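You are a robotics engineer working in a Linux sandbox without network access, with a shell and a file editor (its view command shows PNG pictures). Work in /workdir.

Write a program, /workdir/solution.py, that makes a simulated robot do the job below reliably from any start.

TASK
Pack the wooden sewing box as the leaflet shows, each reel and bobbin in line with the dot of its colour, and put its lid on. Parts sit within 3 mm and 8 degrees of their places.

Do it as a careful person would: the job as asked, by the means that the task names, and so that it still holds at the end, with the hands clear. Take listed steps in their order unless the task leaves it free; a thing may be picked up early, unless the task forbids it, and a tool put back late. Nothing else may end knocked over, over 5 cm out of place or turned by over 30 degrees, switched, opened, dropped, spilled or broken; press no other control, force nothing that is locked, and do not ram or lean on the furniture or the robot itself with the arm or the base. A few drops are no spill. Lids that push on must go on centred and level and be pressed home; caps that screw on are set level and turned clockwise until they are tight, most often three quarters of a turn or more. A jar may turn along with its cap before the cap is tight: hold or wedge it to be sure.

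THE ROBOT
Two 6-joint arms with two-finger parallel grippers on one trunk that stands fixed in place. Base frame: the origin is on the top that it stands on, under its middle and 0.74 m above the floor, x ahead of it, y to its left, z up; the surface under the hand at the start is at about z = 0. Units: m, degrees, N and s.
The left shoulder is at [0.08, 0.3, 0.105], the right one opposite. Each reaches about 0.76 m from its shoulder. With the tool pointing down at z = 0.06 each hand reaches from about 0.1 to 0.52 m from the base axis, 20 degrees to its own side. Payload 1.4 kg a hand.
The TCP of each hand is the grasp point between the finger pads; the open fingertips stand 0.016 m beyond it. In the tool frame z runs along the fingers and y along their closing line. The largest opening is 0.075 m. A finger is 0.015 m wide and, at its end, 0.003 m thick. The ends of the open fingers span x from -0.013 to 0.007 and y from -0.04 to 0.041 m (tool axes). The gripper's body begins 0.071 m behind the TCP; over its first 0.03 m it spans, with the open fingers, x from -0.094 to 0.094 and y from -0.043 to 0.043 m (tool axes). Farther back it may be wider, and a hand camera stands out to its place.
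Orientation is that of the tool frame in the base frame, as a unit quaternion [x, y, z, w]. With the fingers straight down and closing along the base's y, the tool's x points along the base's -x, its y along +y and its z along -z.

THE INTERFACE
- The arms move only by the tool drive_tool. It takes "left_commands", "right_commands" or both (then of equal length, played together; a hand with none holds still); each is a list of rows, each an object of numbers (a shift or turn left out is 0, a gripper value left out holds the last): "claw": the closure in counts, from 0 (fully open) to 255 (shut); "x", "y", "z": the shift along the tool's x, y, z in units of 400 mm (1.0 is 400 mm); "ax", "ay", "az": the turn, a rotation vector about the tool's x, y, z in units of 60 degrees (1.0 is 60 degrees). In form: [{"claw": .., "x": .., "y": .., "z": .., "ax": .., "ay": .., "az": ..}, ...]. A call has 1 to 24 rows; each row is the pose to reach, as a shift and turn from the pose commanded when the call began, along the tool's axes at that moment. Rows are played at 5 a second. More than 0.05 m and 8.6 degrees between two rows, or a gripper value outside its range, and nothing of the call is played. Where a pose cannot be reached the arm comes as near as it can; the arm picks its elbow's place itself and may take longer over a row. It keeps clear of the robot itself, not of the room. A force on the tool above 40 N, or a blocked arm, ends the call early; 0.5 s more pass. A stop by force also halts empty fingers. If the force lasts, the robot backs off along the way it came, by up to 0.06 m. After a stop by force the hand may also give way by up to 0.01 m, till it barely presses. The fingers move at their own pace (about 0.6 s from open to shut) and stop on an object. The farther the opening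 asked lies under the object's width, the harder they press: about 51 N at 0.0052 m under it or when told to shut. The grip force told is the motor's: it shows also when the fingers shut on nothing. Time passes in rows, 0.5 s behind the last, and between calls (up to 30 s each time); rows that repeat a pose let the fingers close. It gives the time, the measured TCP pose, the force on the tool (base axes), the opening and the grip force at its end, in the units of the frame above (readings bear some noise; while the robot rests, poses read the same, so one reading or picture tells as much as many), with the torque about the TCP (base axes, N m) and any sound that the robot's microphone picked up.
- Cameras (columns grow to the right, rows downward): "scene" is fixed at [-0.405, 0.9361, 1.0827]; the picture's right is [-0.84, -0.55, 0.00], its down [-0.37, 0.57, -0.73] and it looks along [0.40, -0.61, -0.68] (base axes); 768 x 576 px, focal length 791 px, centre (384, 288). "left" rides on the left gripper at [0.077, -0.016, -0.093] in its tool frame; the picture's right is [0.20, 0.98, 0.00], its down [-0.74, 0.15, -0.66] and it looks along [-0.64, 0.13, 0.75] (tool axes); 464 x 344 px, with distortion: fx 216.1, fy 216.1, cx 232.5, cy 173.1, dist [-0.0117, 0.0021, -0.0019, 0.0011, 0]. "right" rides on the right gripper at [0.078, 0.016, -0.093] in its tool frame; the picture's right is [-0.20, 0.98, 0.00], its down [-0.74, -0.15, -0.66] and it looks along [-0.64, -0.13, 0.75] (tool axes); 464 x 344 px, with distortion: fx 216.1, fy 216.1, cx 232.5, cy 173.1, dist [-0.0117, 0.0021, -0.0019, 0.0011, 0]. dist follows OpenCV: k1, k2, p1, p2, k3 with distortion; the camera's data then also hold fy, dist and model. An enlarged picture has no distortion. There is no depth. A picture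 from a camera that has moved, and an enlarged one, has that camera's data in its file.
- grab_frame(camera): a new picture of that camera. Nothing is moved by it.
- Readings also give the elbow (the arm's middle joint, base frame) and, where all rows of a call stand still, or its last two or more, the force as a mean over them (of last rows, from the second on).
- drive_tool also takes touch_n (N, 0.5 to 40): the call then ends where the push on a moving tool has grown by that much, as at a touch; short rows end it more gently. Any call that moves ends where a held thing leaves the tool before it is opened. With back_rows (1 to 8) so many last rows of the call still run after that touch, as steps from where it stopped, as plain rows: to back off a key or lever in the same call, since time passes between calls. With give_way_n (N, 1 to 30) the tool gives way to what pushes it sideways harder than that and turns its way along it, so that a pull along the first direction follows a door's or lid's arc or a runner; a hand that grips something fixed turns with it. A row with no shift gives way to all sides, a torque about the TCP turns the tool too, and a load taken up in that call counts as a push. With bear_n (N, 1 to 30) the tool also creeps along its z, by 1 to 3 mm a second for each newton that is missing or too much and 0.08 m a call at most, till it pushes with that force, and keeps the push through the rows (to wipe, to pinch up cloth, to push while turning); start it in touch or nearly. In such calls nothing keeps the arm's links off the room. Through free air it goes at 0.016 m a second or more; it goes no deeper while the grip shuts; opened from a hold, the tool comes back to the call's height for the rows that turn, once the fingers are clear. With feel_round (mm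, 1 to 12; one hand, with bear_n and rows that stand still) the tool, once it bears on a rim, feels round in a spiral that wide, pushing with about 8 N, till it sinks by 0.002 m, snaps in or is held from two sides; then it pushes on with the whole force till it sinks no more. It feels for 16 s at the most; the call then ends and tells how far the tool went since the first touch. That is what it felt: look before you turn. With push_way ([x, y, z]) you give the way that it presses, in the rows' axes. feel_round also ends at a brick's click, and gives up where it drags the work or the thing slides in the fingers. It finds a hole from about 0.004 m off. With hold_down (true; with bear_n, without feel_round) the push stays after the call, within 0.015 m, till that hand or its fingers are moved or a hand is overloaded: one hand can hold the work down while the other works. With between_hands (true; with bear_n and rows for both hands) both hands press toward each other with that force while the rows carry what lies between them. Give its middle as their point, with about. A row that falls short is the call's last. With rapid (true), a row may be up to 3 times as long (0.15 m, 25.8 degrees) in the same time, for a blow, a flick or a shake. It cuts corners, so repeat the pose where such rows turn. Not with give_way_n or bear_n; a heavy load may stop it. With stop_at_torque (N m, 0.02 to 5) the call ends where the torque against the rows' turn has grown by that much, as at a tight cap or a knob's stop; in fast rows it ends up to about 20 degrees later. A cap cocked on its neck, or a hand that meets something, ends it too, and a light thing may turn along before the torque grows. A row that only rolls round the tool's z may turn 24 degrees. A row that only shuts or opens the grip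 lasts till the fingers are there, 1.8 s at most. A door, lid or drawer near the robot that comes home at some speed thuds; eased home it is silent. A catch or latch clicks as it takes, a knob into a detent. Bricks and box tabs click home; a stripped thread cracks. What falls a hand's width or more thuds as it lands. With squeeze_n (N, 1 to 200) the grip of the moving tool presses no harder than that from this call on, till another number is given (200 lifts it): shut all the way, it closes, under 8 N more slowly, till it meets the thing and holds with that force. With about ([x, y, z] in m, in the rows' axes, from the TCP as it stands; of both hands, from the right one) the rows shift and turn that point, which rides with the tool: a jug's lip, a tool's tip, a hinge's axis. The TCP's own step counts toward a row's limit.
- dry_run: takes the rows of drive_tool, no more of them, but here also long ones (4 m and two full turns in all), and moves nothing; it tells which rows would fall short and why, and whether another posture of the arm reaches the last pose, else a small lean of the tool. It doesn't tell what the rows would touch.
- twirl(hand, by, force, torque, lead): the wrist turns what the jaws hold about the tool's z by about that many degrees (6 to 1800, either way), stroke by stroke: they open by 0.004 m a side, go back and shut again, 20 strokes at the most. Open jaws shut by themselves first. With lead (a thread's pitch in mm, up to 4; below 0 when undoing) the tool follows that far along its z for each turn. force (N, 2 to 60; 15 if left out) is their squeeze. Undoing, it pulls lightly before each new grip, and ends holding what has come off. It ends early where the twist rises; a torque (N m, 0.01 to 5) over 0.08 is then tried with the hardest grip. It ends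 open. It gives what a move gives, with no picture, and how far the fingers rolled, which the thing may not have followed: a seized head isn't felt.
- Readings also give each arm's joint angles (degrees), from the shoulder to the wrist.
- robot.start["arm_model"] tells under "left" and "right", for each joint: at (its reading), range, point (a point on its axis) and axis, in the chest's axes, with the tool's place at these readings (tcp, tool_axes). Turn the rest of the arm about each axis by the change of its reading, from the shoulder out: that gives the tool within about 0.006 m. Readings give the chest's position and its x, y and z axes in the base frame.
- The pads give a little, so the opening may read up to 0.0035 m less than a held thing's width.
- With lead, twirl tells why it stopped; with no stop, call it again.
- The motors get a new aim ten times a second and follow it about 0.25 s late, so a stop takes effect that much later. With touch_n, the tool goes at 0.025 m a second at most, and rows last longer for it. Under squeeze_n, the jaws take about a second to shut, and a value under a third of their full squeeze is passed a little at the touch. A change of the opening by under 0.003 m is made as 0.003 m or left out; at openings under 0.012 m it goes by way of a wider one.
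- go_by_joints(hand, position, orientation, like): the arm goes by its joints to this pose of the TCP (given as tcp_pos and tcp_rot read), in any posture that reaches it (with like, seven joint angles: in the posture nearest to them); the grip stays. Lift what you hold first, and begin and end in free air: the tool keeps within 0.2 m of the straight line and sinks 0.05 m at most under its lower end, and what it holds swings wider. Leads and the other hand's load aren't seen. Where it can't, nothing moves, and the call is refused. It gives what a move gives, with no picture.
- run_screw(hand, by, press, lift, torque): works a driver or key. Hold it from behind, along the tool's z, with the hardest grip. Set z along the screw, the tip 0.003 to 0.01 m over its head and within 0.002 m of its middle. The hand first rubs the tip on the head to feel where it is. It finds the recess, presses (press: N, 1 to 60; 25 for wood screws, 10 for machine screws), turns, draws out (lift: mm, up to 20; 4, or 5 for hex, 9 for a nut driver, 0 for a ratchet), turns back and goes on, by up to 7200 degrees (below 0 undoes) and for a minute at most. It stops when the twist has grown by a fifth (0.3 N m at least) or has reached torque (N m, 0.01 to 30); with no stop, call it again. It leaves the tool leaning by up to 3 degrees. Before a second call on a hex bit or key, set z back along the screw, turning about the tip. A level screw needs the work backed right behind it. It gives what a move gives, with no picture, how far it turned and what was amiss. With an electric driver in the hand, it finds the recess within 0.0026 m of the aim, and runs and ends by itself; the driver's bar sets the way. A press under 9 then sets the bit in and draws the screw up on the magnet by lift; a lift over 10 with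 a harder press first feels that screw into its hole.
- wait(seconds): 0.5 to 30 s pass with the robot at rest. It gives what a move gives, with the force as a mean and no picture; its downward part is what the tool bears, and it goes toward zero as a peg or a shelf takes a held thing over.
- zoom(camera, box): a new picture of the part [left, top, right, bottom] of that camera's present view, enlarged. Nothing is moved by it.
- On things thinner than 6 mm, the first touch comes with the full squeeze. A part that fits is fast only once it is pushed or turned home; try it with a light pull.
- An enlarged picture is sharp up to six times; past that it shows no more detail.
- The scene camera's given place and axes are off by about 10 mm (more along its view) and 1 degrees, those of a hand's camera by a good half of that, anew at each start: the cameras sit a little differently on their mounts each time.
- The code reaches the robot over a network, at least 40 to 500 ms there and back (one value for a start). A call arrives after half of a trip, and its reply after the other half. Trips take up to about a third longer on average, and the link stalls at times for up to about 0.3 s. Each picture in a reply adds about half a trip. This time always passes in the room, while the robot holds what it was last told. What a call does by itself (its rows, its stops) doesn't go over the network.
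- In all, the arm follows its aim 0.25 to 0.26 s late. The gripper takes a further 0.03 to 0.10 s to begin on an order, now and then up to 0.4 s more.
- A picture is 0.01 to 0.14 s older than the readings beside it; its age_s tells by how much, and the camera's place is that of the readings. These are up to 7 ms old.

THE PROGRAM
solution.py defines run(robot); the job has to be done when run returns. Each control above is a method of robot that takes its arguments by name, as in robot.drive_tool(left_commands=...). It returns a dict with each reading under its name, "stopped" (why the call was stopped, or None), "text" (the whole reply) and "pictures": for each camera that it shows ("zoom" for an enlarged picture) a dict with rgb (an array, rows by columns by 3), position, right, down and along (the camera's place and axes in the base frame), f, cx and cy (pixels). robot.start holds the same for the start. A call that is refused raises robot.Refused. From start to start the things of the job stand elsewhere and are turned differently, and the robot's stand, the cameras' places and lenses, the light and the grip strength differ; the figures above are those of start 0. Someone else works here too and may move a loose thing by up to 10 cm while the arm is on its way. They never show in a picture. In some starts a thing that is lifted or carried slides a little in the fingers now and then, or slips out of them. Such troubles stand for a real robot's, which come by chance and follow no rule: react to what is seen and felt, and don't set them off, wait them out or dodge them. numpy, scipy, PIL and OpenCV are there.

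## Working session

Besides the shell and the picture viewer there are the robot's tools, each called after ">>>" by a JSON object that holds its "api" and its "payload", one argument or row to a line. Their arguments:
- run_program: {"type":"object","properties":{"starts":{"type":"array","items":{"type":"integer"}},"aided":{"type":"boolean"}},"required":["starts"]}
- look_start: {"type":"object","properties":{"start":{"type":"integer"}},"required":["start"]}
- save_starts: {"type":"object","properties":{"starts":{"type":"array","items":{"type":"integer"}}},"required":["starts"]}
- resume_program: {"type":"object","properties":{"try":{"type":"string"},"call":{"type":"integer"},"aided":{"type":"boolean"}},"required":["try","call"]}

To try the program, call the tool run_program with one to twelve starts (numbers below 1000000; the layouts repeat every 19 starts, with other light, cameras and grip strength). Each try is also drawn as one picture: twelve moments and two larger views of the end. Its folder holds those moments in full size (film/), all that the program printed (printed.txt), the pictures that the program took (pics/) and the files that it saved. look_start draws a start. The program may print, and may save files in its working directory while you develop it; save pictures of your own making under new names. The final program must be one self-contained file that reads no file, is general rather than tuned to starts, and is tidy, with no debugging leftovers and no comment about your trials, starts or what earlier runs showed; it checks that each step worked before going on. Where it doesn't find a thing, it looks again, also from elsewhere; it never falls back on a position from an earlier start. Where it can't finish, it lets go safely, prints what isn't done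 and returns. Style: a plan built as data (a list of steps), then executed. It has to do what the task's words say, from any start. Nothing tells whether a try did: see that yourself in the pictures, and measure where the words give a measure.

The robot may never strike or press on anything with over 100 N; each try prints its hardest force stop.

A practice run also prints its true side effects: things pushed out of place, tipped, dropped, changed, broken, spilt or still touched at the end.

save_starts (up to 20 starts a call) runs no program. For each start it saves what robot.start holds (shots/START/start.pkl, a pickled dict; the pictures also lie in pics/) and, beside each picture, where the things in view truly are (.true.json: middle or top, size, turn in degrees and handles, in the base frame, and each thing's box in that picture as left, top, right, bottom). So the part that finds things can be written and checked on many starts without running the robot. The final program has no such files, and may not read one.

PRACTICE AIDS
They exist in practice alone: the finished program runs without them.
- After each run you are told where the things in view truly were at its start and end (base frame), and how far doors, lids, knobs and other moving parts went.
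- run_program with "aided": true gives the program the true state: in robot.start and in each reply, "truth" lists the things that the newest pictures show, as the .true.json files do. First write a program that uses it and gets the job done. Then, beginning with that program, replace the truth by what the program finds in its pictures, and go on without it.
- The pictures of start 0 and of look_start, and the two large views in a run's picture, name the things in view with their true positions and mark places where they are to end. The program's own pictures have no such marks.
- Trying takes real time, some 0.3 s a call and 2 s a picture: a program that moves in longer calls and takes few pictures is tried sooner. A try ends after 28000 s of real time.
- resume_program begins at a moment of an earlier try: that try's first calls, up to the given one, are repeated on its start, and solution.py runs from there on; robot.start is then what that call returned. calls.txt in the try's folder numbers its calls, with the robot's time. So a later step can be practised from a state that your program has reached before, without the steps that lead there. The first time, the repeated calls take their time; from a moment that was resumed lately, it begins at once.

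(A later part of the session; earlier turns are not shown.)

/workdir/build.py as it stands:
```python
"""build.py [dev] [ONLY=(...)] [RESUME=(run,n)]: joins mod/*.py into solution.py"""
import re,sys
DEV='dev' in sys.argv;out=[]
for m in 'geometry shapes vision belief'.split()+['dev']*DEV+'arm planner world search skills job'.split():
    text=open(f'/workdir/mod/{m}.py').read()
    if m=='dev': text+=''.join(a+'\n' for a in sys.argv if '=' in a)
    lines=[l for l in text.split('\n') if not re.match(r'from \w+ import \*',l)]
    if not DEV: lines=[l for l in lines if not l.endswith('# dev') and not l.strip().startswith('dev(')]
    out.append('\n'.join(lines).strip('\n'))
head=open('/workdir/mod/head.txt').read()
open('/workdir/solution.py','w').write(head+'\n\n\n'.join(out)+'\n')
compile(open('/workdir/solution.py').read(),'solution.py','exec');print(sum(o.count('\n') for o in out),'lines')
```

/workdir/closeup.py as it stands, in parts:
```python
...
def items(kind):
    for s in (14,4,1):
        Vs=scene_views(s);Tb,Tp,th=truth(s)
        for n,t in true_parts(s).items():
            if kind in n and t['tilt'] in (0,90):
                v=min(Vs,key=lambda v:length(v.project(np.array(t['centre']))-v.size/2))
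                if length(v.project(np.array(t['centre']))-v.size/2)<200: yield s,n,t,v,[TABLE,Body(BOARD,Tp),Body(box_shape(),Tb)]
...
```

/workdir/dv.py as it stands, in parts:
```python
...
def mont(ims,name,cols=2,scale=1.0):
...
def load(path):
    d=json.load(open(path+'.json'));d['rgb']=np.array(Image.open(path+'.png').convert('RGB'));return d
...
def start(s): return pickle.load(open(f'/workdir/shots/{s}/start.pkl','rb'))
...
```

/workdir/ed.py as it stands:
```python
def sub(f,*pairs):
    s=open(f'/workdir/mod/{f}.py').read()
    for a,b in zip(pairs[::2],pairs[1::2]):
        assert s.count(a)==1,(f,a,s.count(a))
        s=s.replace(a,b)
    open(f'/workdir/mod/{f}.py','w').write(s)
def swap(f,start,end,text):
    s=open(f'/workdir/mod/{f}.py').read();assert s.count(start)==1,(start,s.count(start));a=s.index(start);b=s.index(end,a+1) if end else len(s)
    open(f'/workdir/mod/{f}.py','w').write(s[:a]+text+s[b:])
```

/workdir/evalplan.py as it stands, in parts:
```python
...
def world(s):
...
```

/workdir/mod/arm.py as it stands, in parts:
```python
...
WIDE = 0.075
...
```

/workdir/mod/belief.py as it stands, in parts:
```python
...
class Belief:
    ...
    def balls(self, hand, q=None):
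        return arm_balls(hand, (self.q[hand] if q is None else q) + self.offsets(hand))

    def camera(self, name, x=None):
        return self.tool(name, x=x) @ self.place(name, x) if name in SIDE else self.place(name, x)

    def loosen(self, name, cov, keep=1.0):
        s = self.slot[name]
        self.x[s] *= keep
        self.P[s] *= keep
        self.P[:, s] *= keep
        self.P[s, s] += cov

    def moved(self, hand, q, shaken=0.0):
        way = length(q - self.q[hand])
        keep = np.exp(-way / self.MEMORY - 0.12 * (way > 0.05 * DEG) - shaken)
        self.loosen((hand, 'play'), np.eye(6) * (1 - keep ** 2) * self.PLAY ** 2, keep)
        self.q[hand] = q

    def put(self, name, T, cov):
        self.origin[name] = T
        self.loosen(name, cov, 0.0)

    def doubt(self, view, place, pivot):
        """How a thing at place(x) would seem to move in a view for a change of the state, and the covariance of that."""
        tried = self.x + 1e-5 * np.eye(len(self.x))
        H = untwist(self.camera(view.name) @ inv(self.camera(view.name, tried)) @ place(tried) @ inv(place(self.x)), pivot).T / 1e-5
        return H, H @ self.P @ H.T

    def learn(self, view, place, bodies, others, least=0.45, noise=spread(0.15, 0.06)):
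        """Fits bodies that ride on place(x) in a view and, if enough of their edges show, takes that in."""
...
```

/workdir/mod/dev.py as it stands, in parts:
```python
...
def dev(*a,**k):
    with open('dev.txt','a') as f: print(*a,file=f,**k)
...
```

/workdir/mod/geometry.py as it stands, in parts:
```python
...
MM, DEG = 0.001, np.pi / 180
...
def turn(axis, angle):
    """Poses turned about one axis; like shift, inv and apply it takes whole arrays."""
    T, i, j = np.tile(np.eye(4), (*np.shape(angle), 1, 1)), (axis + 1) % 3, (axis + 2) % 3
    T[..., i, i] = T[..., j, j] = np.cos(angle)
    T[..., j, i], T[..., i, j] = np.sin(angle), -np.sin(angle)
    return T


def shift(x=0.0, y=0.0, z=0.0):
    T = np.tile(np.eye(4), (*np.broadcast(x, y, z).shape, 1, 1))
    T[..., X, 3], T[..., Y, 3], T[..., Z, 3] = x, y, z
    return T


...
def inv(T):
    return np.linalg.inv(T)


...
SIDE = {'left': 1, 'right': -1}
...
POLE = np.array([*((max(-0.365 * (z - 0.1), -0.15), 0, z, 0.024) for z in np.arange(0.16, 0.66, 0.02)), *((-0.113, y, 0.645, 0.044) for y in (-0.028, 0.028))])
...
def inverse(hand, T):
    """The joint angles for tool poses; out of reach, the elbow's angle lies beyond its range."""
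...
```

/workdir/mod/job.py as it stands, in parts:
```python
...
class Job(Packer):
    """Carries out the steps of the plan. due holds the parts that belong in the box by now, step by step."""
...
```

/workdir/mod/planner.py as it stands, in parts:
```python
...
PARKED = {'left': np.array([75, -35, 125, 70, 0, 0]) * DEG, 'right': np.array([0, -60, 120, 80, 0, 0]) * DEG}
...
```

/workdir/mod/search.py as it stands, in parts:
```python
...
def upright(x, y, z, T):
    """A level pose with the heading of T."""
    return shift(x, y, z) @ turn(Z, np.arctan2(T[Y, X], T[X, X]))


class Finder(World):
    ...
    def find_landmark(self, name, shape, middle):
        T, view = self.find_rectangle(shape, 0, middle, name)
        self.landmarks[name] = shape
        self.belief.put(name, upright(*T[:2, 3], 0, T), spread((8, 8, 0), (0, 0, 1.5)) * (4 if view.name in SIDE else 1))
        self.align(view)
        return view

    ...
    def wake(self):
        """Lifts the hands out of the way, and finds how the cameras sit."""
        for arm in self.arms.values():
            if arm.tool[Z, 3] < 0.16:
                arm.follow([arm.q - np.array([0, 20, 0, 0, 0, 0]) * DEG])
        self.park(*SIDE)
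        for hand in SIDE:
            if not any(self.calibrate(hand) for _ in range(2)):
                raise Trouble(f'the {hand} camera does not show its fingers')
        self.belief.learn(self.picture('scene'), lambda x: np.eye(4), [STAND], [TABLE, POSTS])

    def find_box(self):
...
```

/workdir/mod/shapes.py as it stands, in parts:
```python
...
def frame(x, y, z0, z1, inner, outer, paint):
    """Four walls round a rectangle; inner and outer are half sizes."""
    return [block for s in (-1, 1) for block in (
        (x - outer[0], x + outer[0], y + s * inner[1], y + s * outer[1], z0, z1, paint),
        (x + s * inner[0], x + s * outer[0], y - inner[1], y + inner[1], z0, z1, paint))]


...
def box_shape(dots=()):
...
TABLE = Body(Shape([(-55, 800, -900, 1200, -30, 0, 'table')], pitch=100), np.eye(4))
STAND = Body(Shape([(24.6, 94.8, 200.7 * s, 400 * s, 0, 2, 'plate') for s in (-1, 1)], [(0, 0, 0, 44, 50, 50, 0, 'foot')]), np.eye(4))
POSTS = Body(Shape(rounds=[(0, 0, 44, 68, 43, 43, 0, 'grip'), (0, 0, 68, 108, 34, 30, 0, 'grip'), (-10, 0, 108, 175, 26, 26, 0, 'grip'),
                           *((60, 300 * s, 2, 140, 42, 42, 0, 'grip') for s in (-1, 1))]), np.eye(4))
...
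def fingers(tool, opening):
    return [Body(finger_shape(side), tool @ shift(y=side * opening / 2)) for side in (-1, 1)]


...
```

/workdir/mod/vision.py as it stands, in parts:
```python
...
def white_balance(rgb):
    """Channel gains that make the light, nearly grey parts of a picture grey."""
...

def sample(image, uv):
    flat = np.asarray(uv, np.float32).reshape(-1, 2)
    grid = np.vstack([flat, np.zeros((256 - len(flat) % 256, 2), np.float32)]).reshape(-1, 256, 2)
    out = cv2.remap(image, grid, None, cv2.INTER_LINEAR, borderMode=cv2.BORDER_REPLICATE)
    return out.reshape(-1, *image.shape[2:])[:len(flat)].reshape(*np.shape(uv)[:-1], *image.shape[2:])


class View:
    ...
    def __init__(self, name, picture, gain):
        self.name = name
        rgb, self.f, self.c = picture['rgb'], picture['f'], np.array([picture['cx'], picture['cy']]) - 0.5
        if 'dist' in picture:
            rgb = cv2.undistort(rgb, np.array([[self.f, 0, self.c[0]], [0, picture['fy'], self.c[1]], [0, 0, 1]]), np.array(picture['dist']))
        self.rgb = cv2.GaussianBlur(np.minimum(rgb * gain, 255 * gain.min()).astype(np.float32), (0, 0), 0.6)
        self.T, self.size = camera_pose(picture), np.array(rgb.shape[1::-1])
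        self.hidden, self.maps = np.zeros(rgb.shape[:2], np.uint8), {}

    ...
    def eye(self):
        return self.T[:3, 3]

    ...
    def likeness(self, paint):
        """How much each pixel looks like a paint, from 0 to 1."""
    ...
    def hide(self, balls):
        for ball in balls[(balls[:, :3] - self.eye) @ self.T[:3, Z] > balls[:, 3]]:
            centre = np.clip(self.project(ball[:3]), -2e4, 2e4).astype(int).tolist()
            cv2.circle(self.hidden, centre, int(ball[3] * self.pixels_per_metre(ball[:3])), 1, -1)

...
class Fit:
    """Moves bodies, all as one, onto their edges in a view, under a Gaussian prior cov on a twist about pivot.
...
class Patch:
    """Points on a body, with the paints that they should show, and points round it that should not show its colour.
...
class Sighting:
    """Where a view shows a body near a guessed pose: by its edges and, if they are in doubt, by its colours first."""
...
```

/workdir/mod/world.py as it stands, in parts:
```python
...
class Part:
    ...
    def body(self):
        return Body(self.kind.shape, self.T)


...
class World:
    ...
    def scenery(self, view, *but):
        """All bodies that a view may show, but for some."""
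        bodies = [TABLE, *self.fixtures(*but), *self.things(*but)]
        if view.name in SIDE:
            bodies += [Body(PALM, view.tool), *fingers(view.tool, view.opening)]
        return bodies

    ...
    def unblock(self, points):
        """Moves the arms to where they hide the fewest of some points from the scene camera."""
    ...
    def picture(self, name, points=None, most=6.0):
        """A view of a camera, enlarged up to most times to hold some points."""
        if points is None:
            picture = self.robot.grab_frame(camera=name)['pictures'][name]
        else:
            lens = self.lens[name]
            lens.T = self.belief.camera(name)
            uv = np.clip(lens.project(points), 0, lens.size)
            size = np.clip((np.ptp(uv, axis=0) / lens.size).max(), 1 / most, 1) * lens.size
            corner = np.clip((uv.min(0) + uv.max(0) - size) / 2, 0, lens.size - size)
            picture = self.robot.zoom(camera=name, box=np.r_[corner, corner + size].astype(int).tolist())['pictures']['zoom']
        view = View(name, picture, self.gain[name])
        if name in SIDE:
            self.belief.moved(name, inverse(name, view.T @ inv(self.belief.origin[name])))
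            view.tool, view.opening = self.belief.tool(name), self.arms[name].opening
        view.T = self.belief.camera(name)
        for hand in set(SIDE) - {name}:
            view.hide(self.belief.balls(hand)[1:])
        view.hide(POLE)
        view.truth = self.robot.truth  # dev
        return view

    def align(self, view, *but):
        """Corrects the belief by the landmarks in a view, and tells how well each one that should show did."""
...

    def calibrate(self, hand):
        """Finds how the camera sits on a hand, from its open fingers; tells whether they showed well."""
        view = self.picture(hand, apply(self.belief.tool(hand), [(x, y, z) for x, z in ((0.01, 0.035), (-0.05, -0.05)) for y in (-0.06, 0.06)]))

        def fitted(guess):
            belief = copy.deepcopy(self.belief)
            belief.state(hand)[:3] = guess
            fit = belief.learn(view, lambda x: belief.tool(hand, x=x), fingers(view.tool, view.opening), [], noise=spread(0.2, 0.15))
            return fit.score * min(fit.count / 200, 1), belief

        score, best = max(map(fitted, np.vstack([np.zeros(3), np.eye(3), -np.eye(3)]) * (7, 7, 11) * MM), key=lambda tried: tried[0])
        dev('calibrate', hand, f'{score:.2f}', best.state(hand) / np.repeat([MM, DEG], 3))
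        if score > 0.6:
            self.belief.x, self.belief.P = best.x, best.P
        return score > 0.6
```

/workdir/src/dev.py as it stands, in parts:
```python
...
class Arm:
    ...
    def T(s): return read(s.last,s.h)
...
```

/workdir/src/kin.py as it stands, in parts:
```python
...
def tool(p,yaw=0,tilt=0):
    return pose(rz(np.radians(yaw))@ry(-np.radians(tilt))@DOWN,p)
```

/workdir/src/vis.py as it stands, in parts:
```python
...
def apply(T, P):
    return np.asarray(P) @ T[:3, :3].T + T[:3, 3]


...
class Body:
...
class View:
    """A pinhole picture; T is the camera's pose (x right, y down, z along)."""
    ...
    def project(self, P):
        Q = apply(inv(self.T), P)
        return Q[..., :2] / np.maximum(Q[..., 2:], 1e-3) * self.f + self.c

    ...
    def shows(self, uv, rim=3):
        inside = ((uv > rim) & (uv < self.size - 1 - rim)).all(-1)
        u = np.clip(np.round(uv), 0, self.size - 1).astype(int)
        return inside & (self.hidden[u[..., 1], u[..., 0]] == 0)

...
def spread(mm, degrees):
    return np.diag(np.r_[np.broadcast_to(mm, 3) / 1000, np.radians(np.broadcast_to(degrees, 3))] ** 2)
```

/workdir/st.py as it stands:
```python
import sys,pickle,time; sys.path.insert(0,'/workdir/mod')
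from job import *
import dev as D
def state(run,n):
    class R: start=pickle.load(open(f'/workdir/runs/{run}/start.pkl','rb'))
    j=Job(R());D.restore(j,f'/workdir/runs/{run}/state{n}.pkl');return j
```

View /workdir/v/a.png

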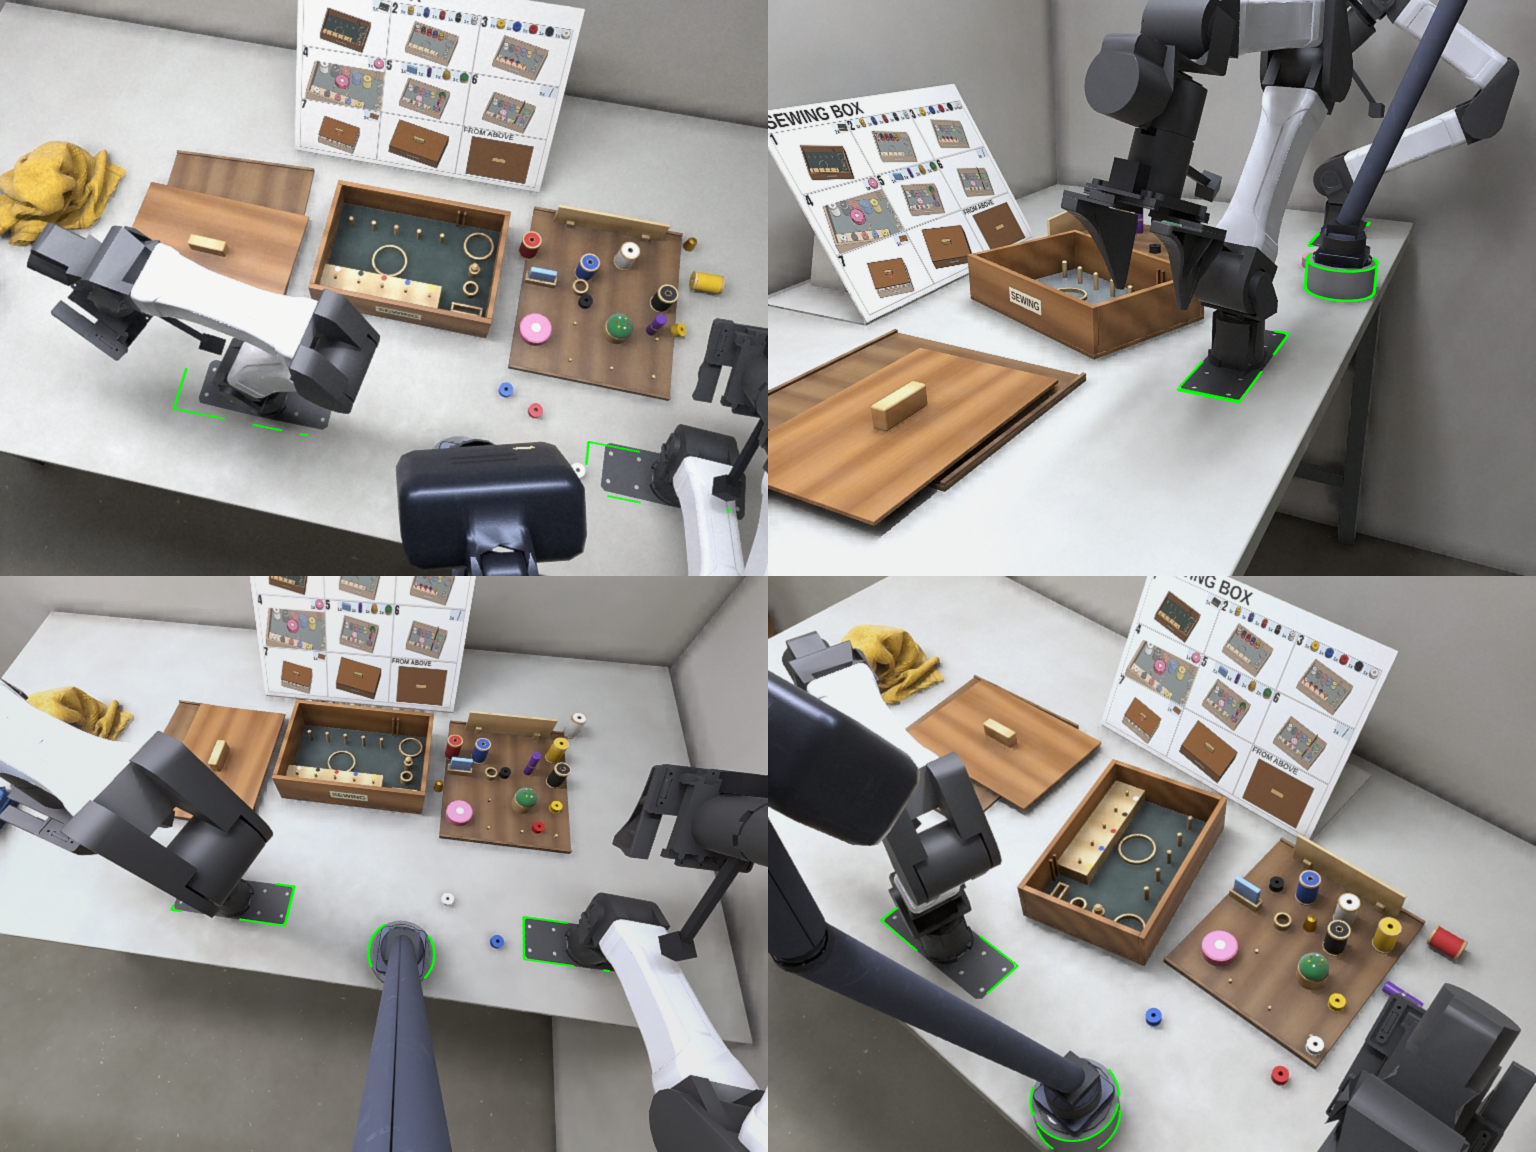

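```bash
cd /workdir && export OMP_NUM_THREADS=1 && python - <<'E'
from ed import *
sub('belief','''    def loosen(self, name, cov, keep=1.0):''','''    def frame(self, view):
        """Gives a view its camera's pose, and masks what the robot hides in it."""
        view.T, view.hidden[:] = self.camera(view.name), 0
        view.hide(np.vstack([POLE, *(self.balls(hand)[1:] for hand in SIDE if hand != view.name)]))

    def loosen(self, name, cov, keep=1.0):''')
sub('world','''        view.T = self.belief.camera(name)
        for hand in set(SIDE) - {name}:
            view.hide(self.belief.balls(hand)[1:])
        view.hide(POLE)
''','''        self.belief.frame(view)
''')
swap('world','    def calibrate(self, hand):',None,'''    def calibrate(self, view, steps, place, bodies, others):
        """Finds how a camera sits on its mount from some bodies of the robot, trying steps to all sides; tells whether they showed well."""
        def fitted(guess):
            belief = copy.deepcopy(self.belief)
            belief.state(view.name)[:] += guess
            belief.frame(view)
            fit = belief.learn(view, functools.partial(place, belief), bodies, others, noise=spread(0.2, 0.15))
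            return fit.score * min(fit.count / 200, 1) ** 0.25, belief

        score, best = max(map(fitted, np.vstack([np.zeros(6), steps, -steps])), key=lambda tried: tried[0])
        dev('calibrate', view.name, f'{score:.2f}', best.state(view.name) / np.repeat([MM, DEG], 3))
        if score > 0.6:
            self.belief.x, self.belief.P = best.x, best.P
        return score > 0.6

    def calibrate_hand(self, hand):
        view = self.picture(hand, apply(self.belief.tool(hand), [(x, y, z) for x, z in ((0.01, 0.035), (-0.05, -0.05)) for y in (-0.06, 0.06)]))
        return self.calibrate(view, np.eye(3, 6) * np.c_[[7, 7, 11]] * MM, lambda belief, x: belief.tool(hand, x=x), fingers(view.tool, view.opening), [])

    def calibrate_scene(self):
        steps = np.pad([(1, 1), (1, -1), (0, 2), (2, 0)], ((0, 0), (3, 1))) * 0.9 * DEG
        return self.calibrate(self.picture('scene'), steps, lambda belief, x: np.eye(4), [STAND], [TABLE, POSTS])
''')
E
cat > evstand.py <<'E'
from st import *
from dv import load,start,overlay,mont
import json,glob,world
log=[]
world.dev=lambda *a,**k:log.append(a)
def true_box(s):
    b=json.load(open(f'/workdir/shots/{s%19}/pics/000_scene.true.json'))['things'][0]
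    return shift(*b['centre'][:2])@turn(Z,b['yaw']*DEG)
def one(s,pic=None):
    class R: start=globals()['start'](s)
    j=Job(R());v=View('scene',load(pic) if pic else R.start['pictures']['scene'],j.gain['scene'])
    if pic: j.belief.q=dict(PARKED)
    j.picture=lambda n:v;t=time.time()
    ok=j.calibrate_scene();t=time.time()-t;B=true_box(s);j.belief.frame(v)
    f=Fit(v,[Body(box_shape(),B)],[TABLE],B[:3,3],spread((10,10,0.1),(0.1,0.1,1)))
    H,S=j.belief.doubt(v,lambda x:np.eye(4),B[:3,3])
    np.set_printoptions(precision=1)
    print(s,log[-1][2],f'box {f.score:.2f}',(f.motion@B-B)[:2,3]/MM,np.sqrt(np.diag(S))[:2]/MM,f'{t:.0f}s',end=' | ',flush=True)
if __name__=='__main__':
    for s in (1039,1011,1007,1008): one(s,sorted(glob.glob(f'runs/033_start{s}/pics/*scene.png'))[1][:-4])
    print()
    for s in [*range(19),*range(1000,1040)]: one(s)
E
python evstand.py
```

```text
1039 0.64 box 0.87 [-0.2  1.1] [1.9 1.7] 0s | 1011 0.87 box 0.68 [-0.  1.] [2.3 4. ] 1s | 1007 0.93 box 0.82 [-0.6 -0. ] [0.5 1. ] 0s | 1008 0.85 box 0.89 [ 0.3 -0.4] [0.6 1.1] 0s | 
0 0.90 box 0.82 [2.8 1.6] [1.2 3. ] 0s | 1 0.93 box 0.88 [-0.1  0.3] [0.6 0.9] 0s | 2 0.83 box 0.92 [-1.4  0.7] [4.5 7.7] 0s | 3 0.93 box 0.87 [0.1 0.6] [0.7 1. ] 0s | 4 0.92 box 0.94 [ 0.  -0.4] [0.7 0.8] 0s | 5 0.90 box 0.87 [1.7 1. ] [0.6 1. ] 0s | 6 0.90 box 0.90 [0.2 1. ] [0.7 1.3] 0s | 7 0.86 box 0.83 [ 1.2 -2. ] [0.5 1. ] 0s | 8 0.77 box 0.88 [-0.8 -0.2] [0.8 1. ] 0s | 9 0.86 box 0.78 [-0.2 -0.6] [0.9 1. ] 0s | 10 0.90 box 0.89 [0.2 1.3] [0.7 0.8] 0s | 11 0.90 box 0.86 [-0.3 -0. ] [0.7 1.1] 1s | 12 0.93 box 0.88 [2.6 0.3] [0.5 1. ] 1s | 13 0.91 box 0.88 [0.8 2.8] [0.5 0.9] 1s | 14 0.72 box 0.89 [-0.8  4.9] [3.8 5.9] 0s | 15 0.93 box 0.85 [0.3 0.4] [0.7 0.9] 1s | 16 0.91 box 0.90 [-0.2  0.8] [0.4 0.9] 1s |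 17 0.91 box 0.90 [-0.1  0.1] [0.4 0.8] 1s | 18 0.95 box 0.84 [3.1 2.2] [0.6 1.3] 0s | 1000 0.93 box 0.87 [-0.4  0.7] [0.4 0.8] 1s | 1001 0.90 box 0.86 [0.1 0.6] [0.4 0.8] 1s | 1002 0.93 box 0.88 [0.  0.3] [0.6 0.8] 1s | 1003 0.94 box 0.82 [-0.1  0.2] [0.7 0.9] 1s | 1004 0.91 box 0.89 [0.8 0.7] [0.4 1. ] 1s | 1005 0.91 box 0.89 [-0.1  0.8] [0.5 1. ] 1s | 1006 0.90 box 0.85 [2.6 0.8] [1.  2.3] 1s | 1007 0.93 box 0.82 [-0.3  0. ] [0.5 1. ] 0s | 1008 0.86 box 0.87 [2.2 0.6] [0.7 1.1] 0s | 1009 0.91 box 0.86 [-0.2  0. ] [0.6 0.9] 0s | 1010 0.90 box 0.79 [1.7 0. ] [0.7 1. ] 1s | 1011 0.90 box 0.69 [ 3.3 -4.8] [2.3 4.1] 1s | 1012 0.91 box 0.90 [-0.2  0.8] [0.4 0.8] 1s | 1013 0.84 box 0.80 [-3.   2.9] [2.8 7.7] 1s | 1014 0.92 box 0.88 [0.8 0.3] [0.3 0.7] 1s | 1015 0.90 box 0.86 [ 0.6 -0.3] [0.7 1. ] 0s | 1016 0.88 box 0.92 [ 0.4 -0.1] [0.7 0.9] 1s | 1017 0.82 box 0.87 [-2.3  3.6] [5.  6.1] 1s | 1018 0.92 box 0.86 [0.1 0.1] [0.6 0.9] 1s | 1019 0.82 box 0.89 [ 0.9 -0.2] [0.7 1.5] 1s | 1020 0.86 box 0.90 [-0.1  0.7] [0.4 0.8] 0s | 1021 0.89 box 0.89 [0.8 0.9] [0.7 1.1] 0s | 1022 0.92 box 0.84 [0.1 0.1] [0.7 0.9] 1s | 1023 0.89 box 0.88 [ 0.9 -0.4] [0.5 1. ] 0s | 1024 0.92 box 0.84 [-0.  4.] [0.7 1.1] 0s | 1025 0.90 box 0.88 [1.5 0.1] [1.5 1.7] 0s | 1026 0.92 box 0.95 [2.7 1.6] [0.7 2.9] 1s | 1027 0.94 box 0.85 [-0.4  0.2] [0.6 0.7] 1s | 1028 0.93 box 0.88 [-0.4 -0.2] [0.6 0.9] 0s | 1029 0.87 box 0.85 [0.2 1.5] [1.3 2.3] 1s | 1030 0.85 box 0.55 [-3.  -8.8] [1.8 1.8] 0s | 1031 0.94 box 0.64 [-1.1  0.1] [0.6 0.9] 1s | 1032 0.90 box 0.89 [0.2 0.7] [0.5 1. ] 0s | 1033 0.88 box 0.89 [-0.4  1.5] [1.1 1.6] 0s | 1034 0.95 box 0.85 [-0.1 -0. ] [0.7 0.9] 1s | 1035 0.90 box 0.87 [0.7 0.7] [0.7 0.9] 0s | 1036 0.95 box 0.89 [1.2 0.8] [0.7 1. ] 1s | 1037 0.93 box 0.83 [-1.2  1.4] [0.6 0.9] 0s |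 1038 0.82 box 0.85 [0.2 0.8] [0.5 1. ] 0s | 1039 0.66 box 0.87 [ 0.2 -1.1] [1.8 1.9] 0s | 
```

```bash
cd /workdir && export OMP_NUM_THREADS=1 && python - <<'E'
from ed import *
sub('world','''        if score > 0.6:
            self.belief.x, self.belief.P = best.x, best.P
        return score > 0.6''','''        if score > 0.55:
            self.belief.x, self.belief.P = best.x, best.P
        return score > 0.55''')
sub('search',"any(self.calibrate(hand) for","any(self.calibrate_hand(hand) for",
"        self.belief.learn(self.picture('scene'), lambda x: np.eye(4), [STAND], [TABLE, POSTS])\n",
"""        if not self.calibrate_scene():
            self.unblock(apply(STAND.T, STAND.shape.points[::10]))
            self.calibrate_scene()
""",
"        self.belief.put(name, upright(*T[:2, 3], 0, T), spread((8, 8, 0), (0, 0, 1.5)) * (4 if view.name in SIDE else 1))",
"""        doubt = np.diag(self.belief.doubt(view, lambda x: T, T[:3, 3])[1])[:2].max()
        self.belief.put(name, upright(*T[:2, 3], 0, T), spread((8, 8, 0), (0, 0, 1.5)) * (1 + doubt / (5 * MM) ** 2))""")
E
python - <<'E'
from dv import *
ims=[]
st=start(1011);g=white_balance(st['pictures']['right']['rgb']);print(g)
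for f in sorted(glob.glob('runs/033_start1011/pics/*right.png')):
    p=load(f[:-4]);v=View('right',p,g)
    uv=v.project(np.array([[0.056,-0.091,0.018]]))
    if v.shows(uv,15).all() and len(ims)<6:
        print(f,uv,[np.round(sample(c,uv+(12,-8)),2) for c in v.hsv],sample(p['rgb'],uv+(12,-8)));ims+=[p['rgb'],v.rgb,v.likeness('pink')*255]
mont(ims,'a',3)
E
```

```text
[0.854 1.021 1.176]
runs/033_start1011/pics/092_right.png [[326.172 114.322]] [array([298.33], dtype=float32), array([0.12], dtype=float32), array([1.], dtype=float32)] [[254 187 204]]
runs/033_start1011/pics/179_right.png [[328.187 113.712]] [array([294.87], dtype=float32), array([0.03], dtype=float32), array([1.], dtype=float32)] [[255 208 224]]
```

View /workdir/v/a.png

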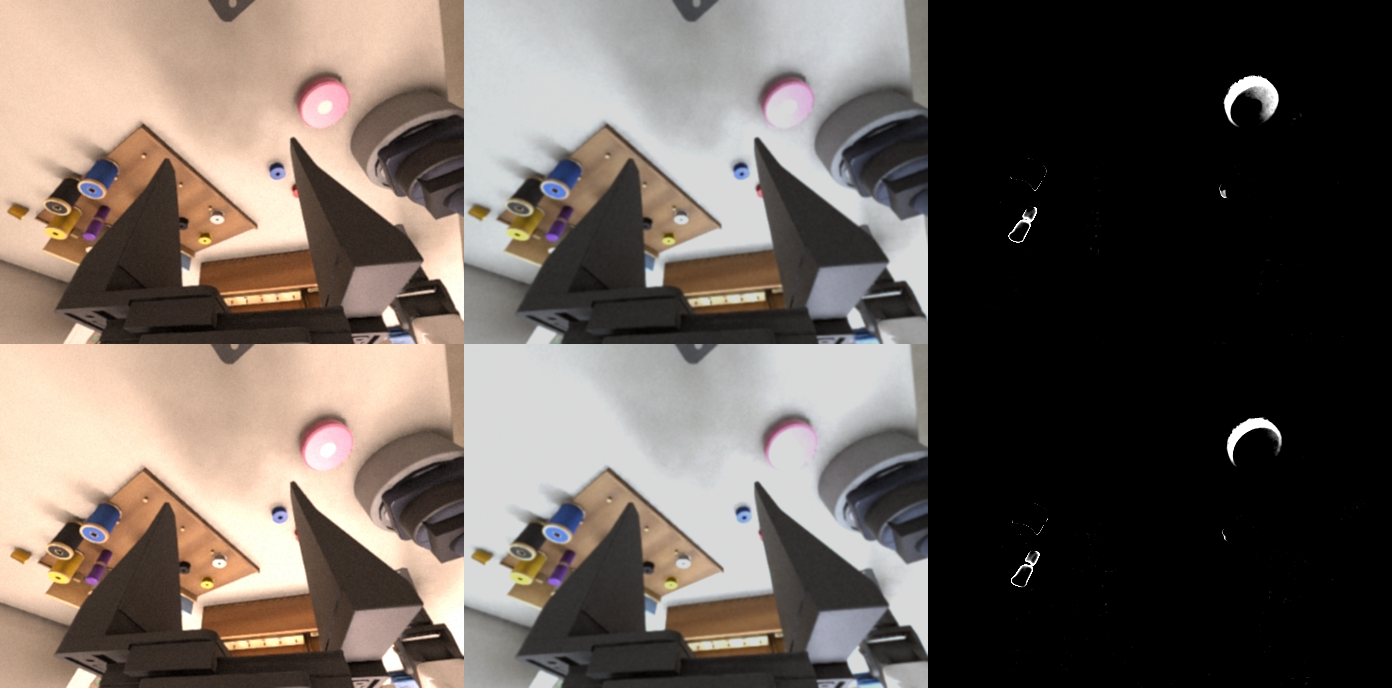

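```bash
cd /workdir && export OMP_NUM_THREADS=1 && python - <<'E'
from ed import *
sub('vision',"self.rgb = cv2.GaussianBlur(np.minimum(rgb * gain, 255 * gain.min()).astype(np.float32), (0, 0), 0.6)","self.rgb = cv2.GaussianBlur(balanced(rgb, gain), (0, 0), 0.6)",
"def sample(image, uv):",'''def balanced(rgb, gain):
    """A picture with its channel gains applied; a burnt-out channel counts as being as bright as the brightest."""
    image = rgb * gain
    return (image + np.clip((rgb - 240.0) / 12, 0, 1) * (image.max(2, keepdims=True) - image)).astype(np.float32)


def sample(image, uv):''')
E
cat > evwb.py <<'E'
from st import *
import glob,re,os,vision
from dv import load
new=vision.balanced
old=lambda rgb,gain:np.minimum(rgb*gain,255*gain.min()).astype(np.float32)
np.set_printoptions(precision=2)
for run in sys.argv[1:]:
    n=min(int(re.findall(r'state(\d+)',f)[0]) for f in glob.glob(f'/workdir/runs/{run}/state*.pkl'))
    fs=[f[:-4] for f in sorted(glob.glob(f'/workdir/runs/{run}/pics/*.png')) if f.endswith(('left.png','right.png')) and 0<int(os.path.basename(f)[:3])<n][:14]
    res={}
    for k,fn in enumerate((old,new)):
        vision.balanced=fn;j=state(run,n)
        for f in fs:
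            name=f.split('_')[-1];v=View(name,load(f),j.gain[name]);j.belief.q=dict(PARKED)
            j.belief.moved(name,inverse(name,v.T@inv(j.belief.origin[name])));v.tool,v.opening=j.belief.tool(name),WIDE
            j.belief.frame(v)
            for l,sc in j.align(v).items(): res.setdefault((l,name),[[],[]])[k].append((0,sc))
            for p in j.parts.values():
                if p.T is not None and p.name!='lid' and v.shows(v.project(p.body.corners)).all():
                    o=j.scenery(v,p)
                    if Patch(v,p.body,o,p.kind.colour).seen>0.7:
                        s=Sighting(v,p.body,o,p.kind.colour,spread(2,1));res.setdefault((p.kind.colour,name),[[],[]])[k].append((s.match,s.score))
    print(run,'; '.join(f'{c} {h[0]} {np.mean(a,0)}>{np.mean(b,0)-np.mean(a,0)}' for (c,h),(a,b) in sorted(res.items()) if a and b and np.abs(np.mean(b,0)-np.mean(a,0)).max()>0.025),flush=True)
E
python evwb.py 033_start1011 033_start1007 > e1.txt & python evwb.py 033_start1039 033_start1008 > e2.txt; wait; cat e1.txt e2.txt
```

```text
033_start1011 blue r [0.62 0.87]>[0.03 0.01]; chalk r [0.56 0.75]>[0.13 0.17]; white r [0.36 0.72]>[0.01 0.03]; yellow r [0.52 0.82]>[0.04 0.01]
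033_start1007 
033_start1039 
033_start1008 red l [0.51 0.94]>[ 0.03 -0.  ]
```

```bash
cd /workdir && export OMP_NUM_THREADS=1 && python build.py dev && cat sm.py
```

```text
2315 lines
"""sm.py run...: one line per part"""
import sys,re
for run in sys.argv[1:]:
    print(run);cur=None;rows=[]
    for l in open(f'/workdir/runs/{run}/dev.txt'):
        m=re.match(r'([a-z][a-z ]+) (\d+) (\d+) (\d+)$',l)
        if m: cur=dict(n=m[1],call=m[2],t=int(m[3]),s='');rows.append(cur);continue
        if not cur: continue
        if 'BLOCKED' in l: cur['s']+='b'
        elif 'SLID' in l: cur['s']+='S'
        elif l.startswith('TROUBLE'): cur['s']+='['+' '.join(l.split()[2:-1])[:28]+']'
        elif l.startswith('  stop'): cur['s']+='>relay'
        elif 'found' in l: cur['s']+='H'
        elif 'no way' in l: cur['s']+='w'
        elif 'TEXT' in l: cur['s']+='T'
        elif l.startswith('END'): print('  ',l.strip()[-40:])
    print('  '+'; '.join(f"{r['n'].replace(' bobbin','B').replace(' reel','R')}@{r['call']} "+re.sub(r'b{4,}',lambda m:f'b{len(m[0])}',r['s']) for r in rows))
```

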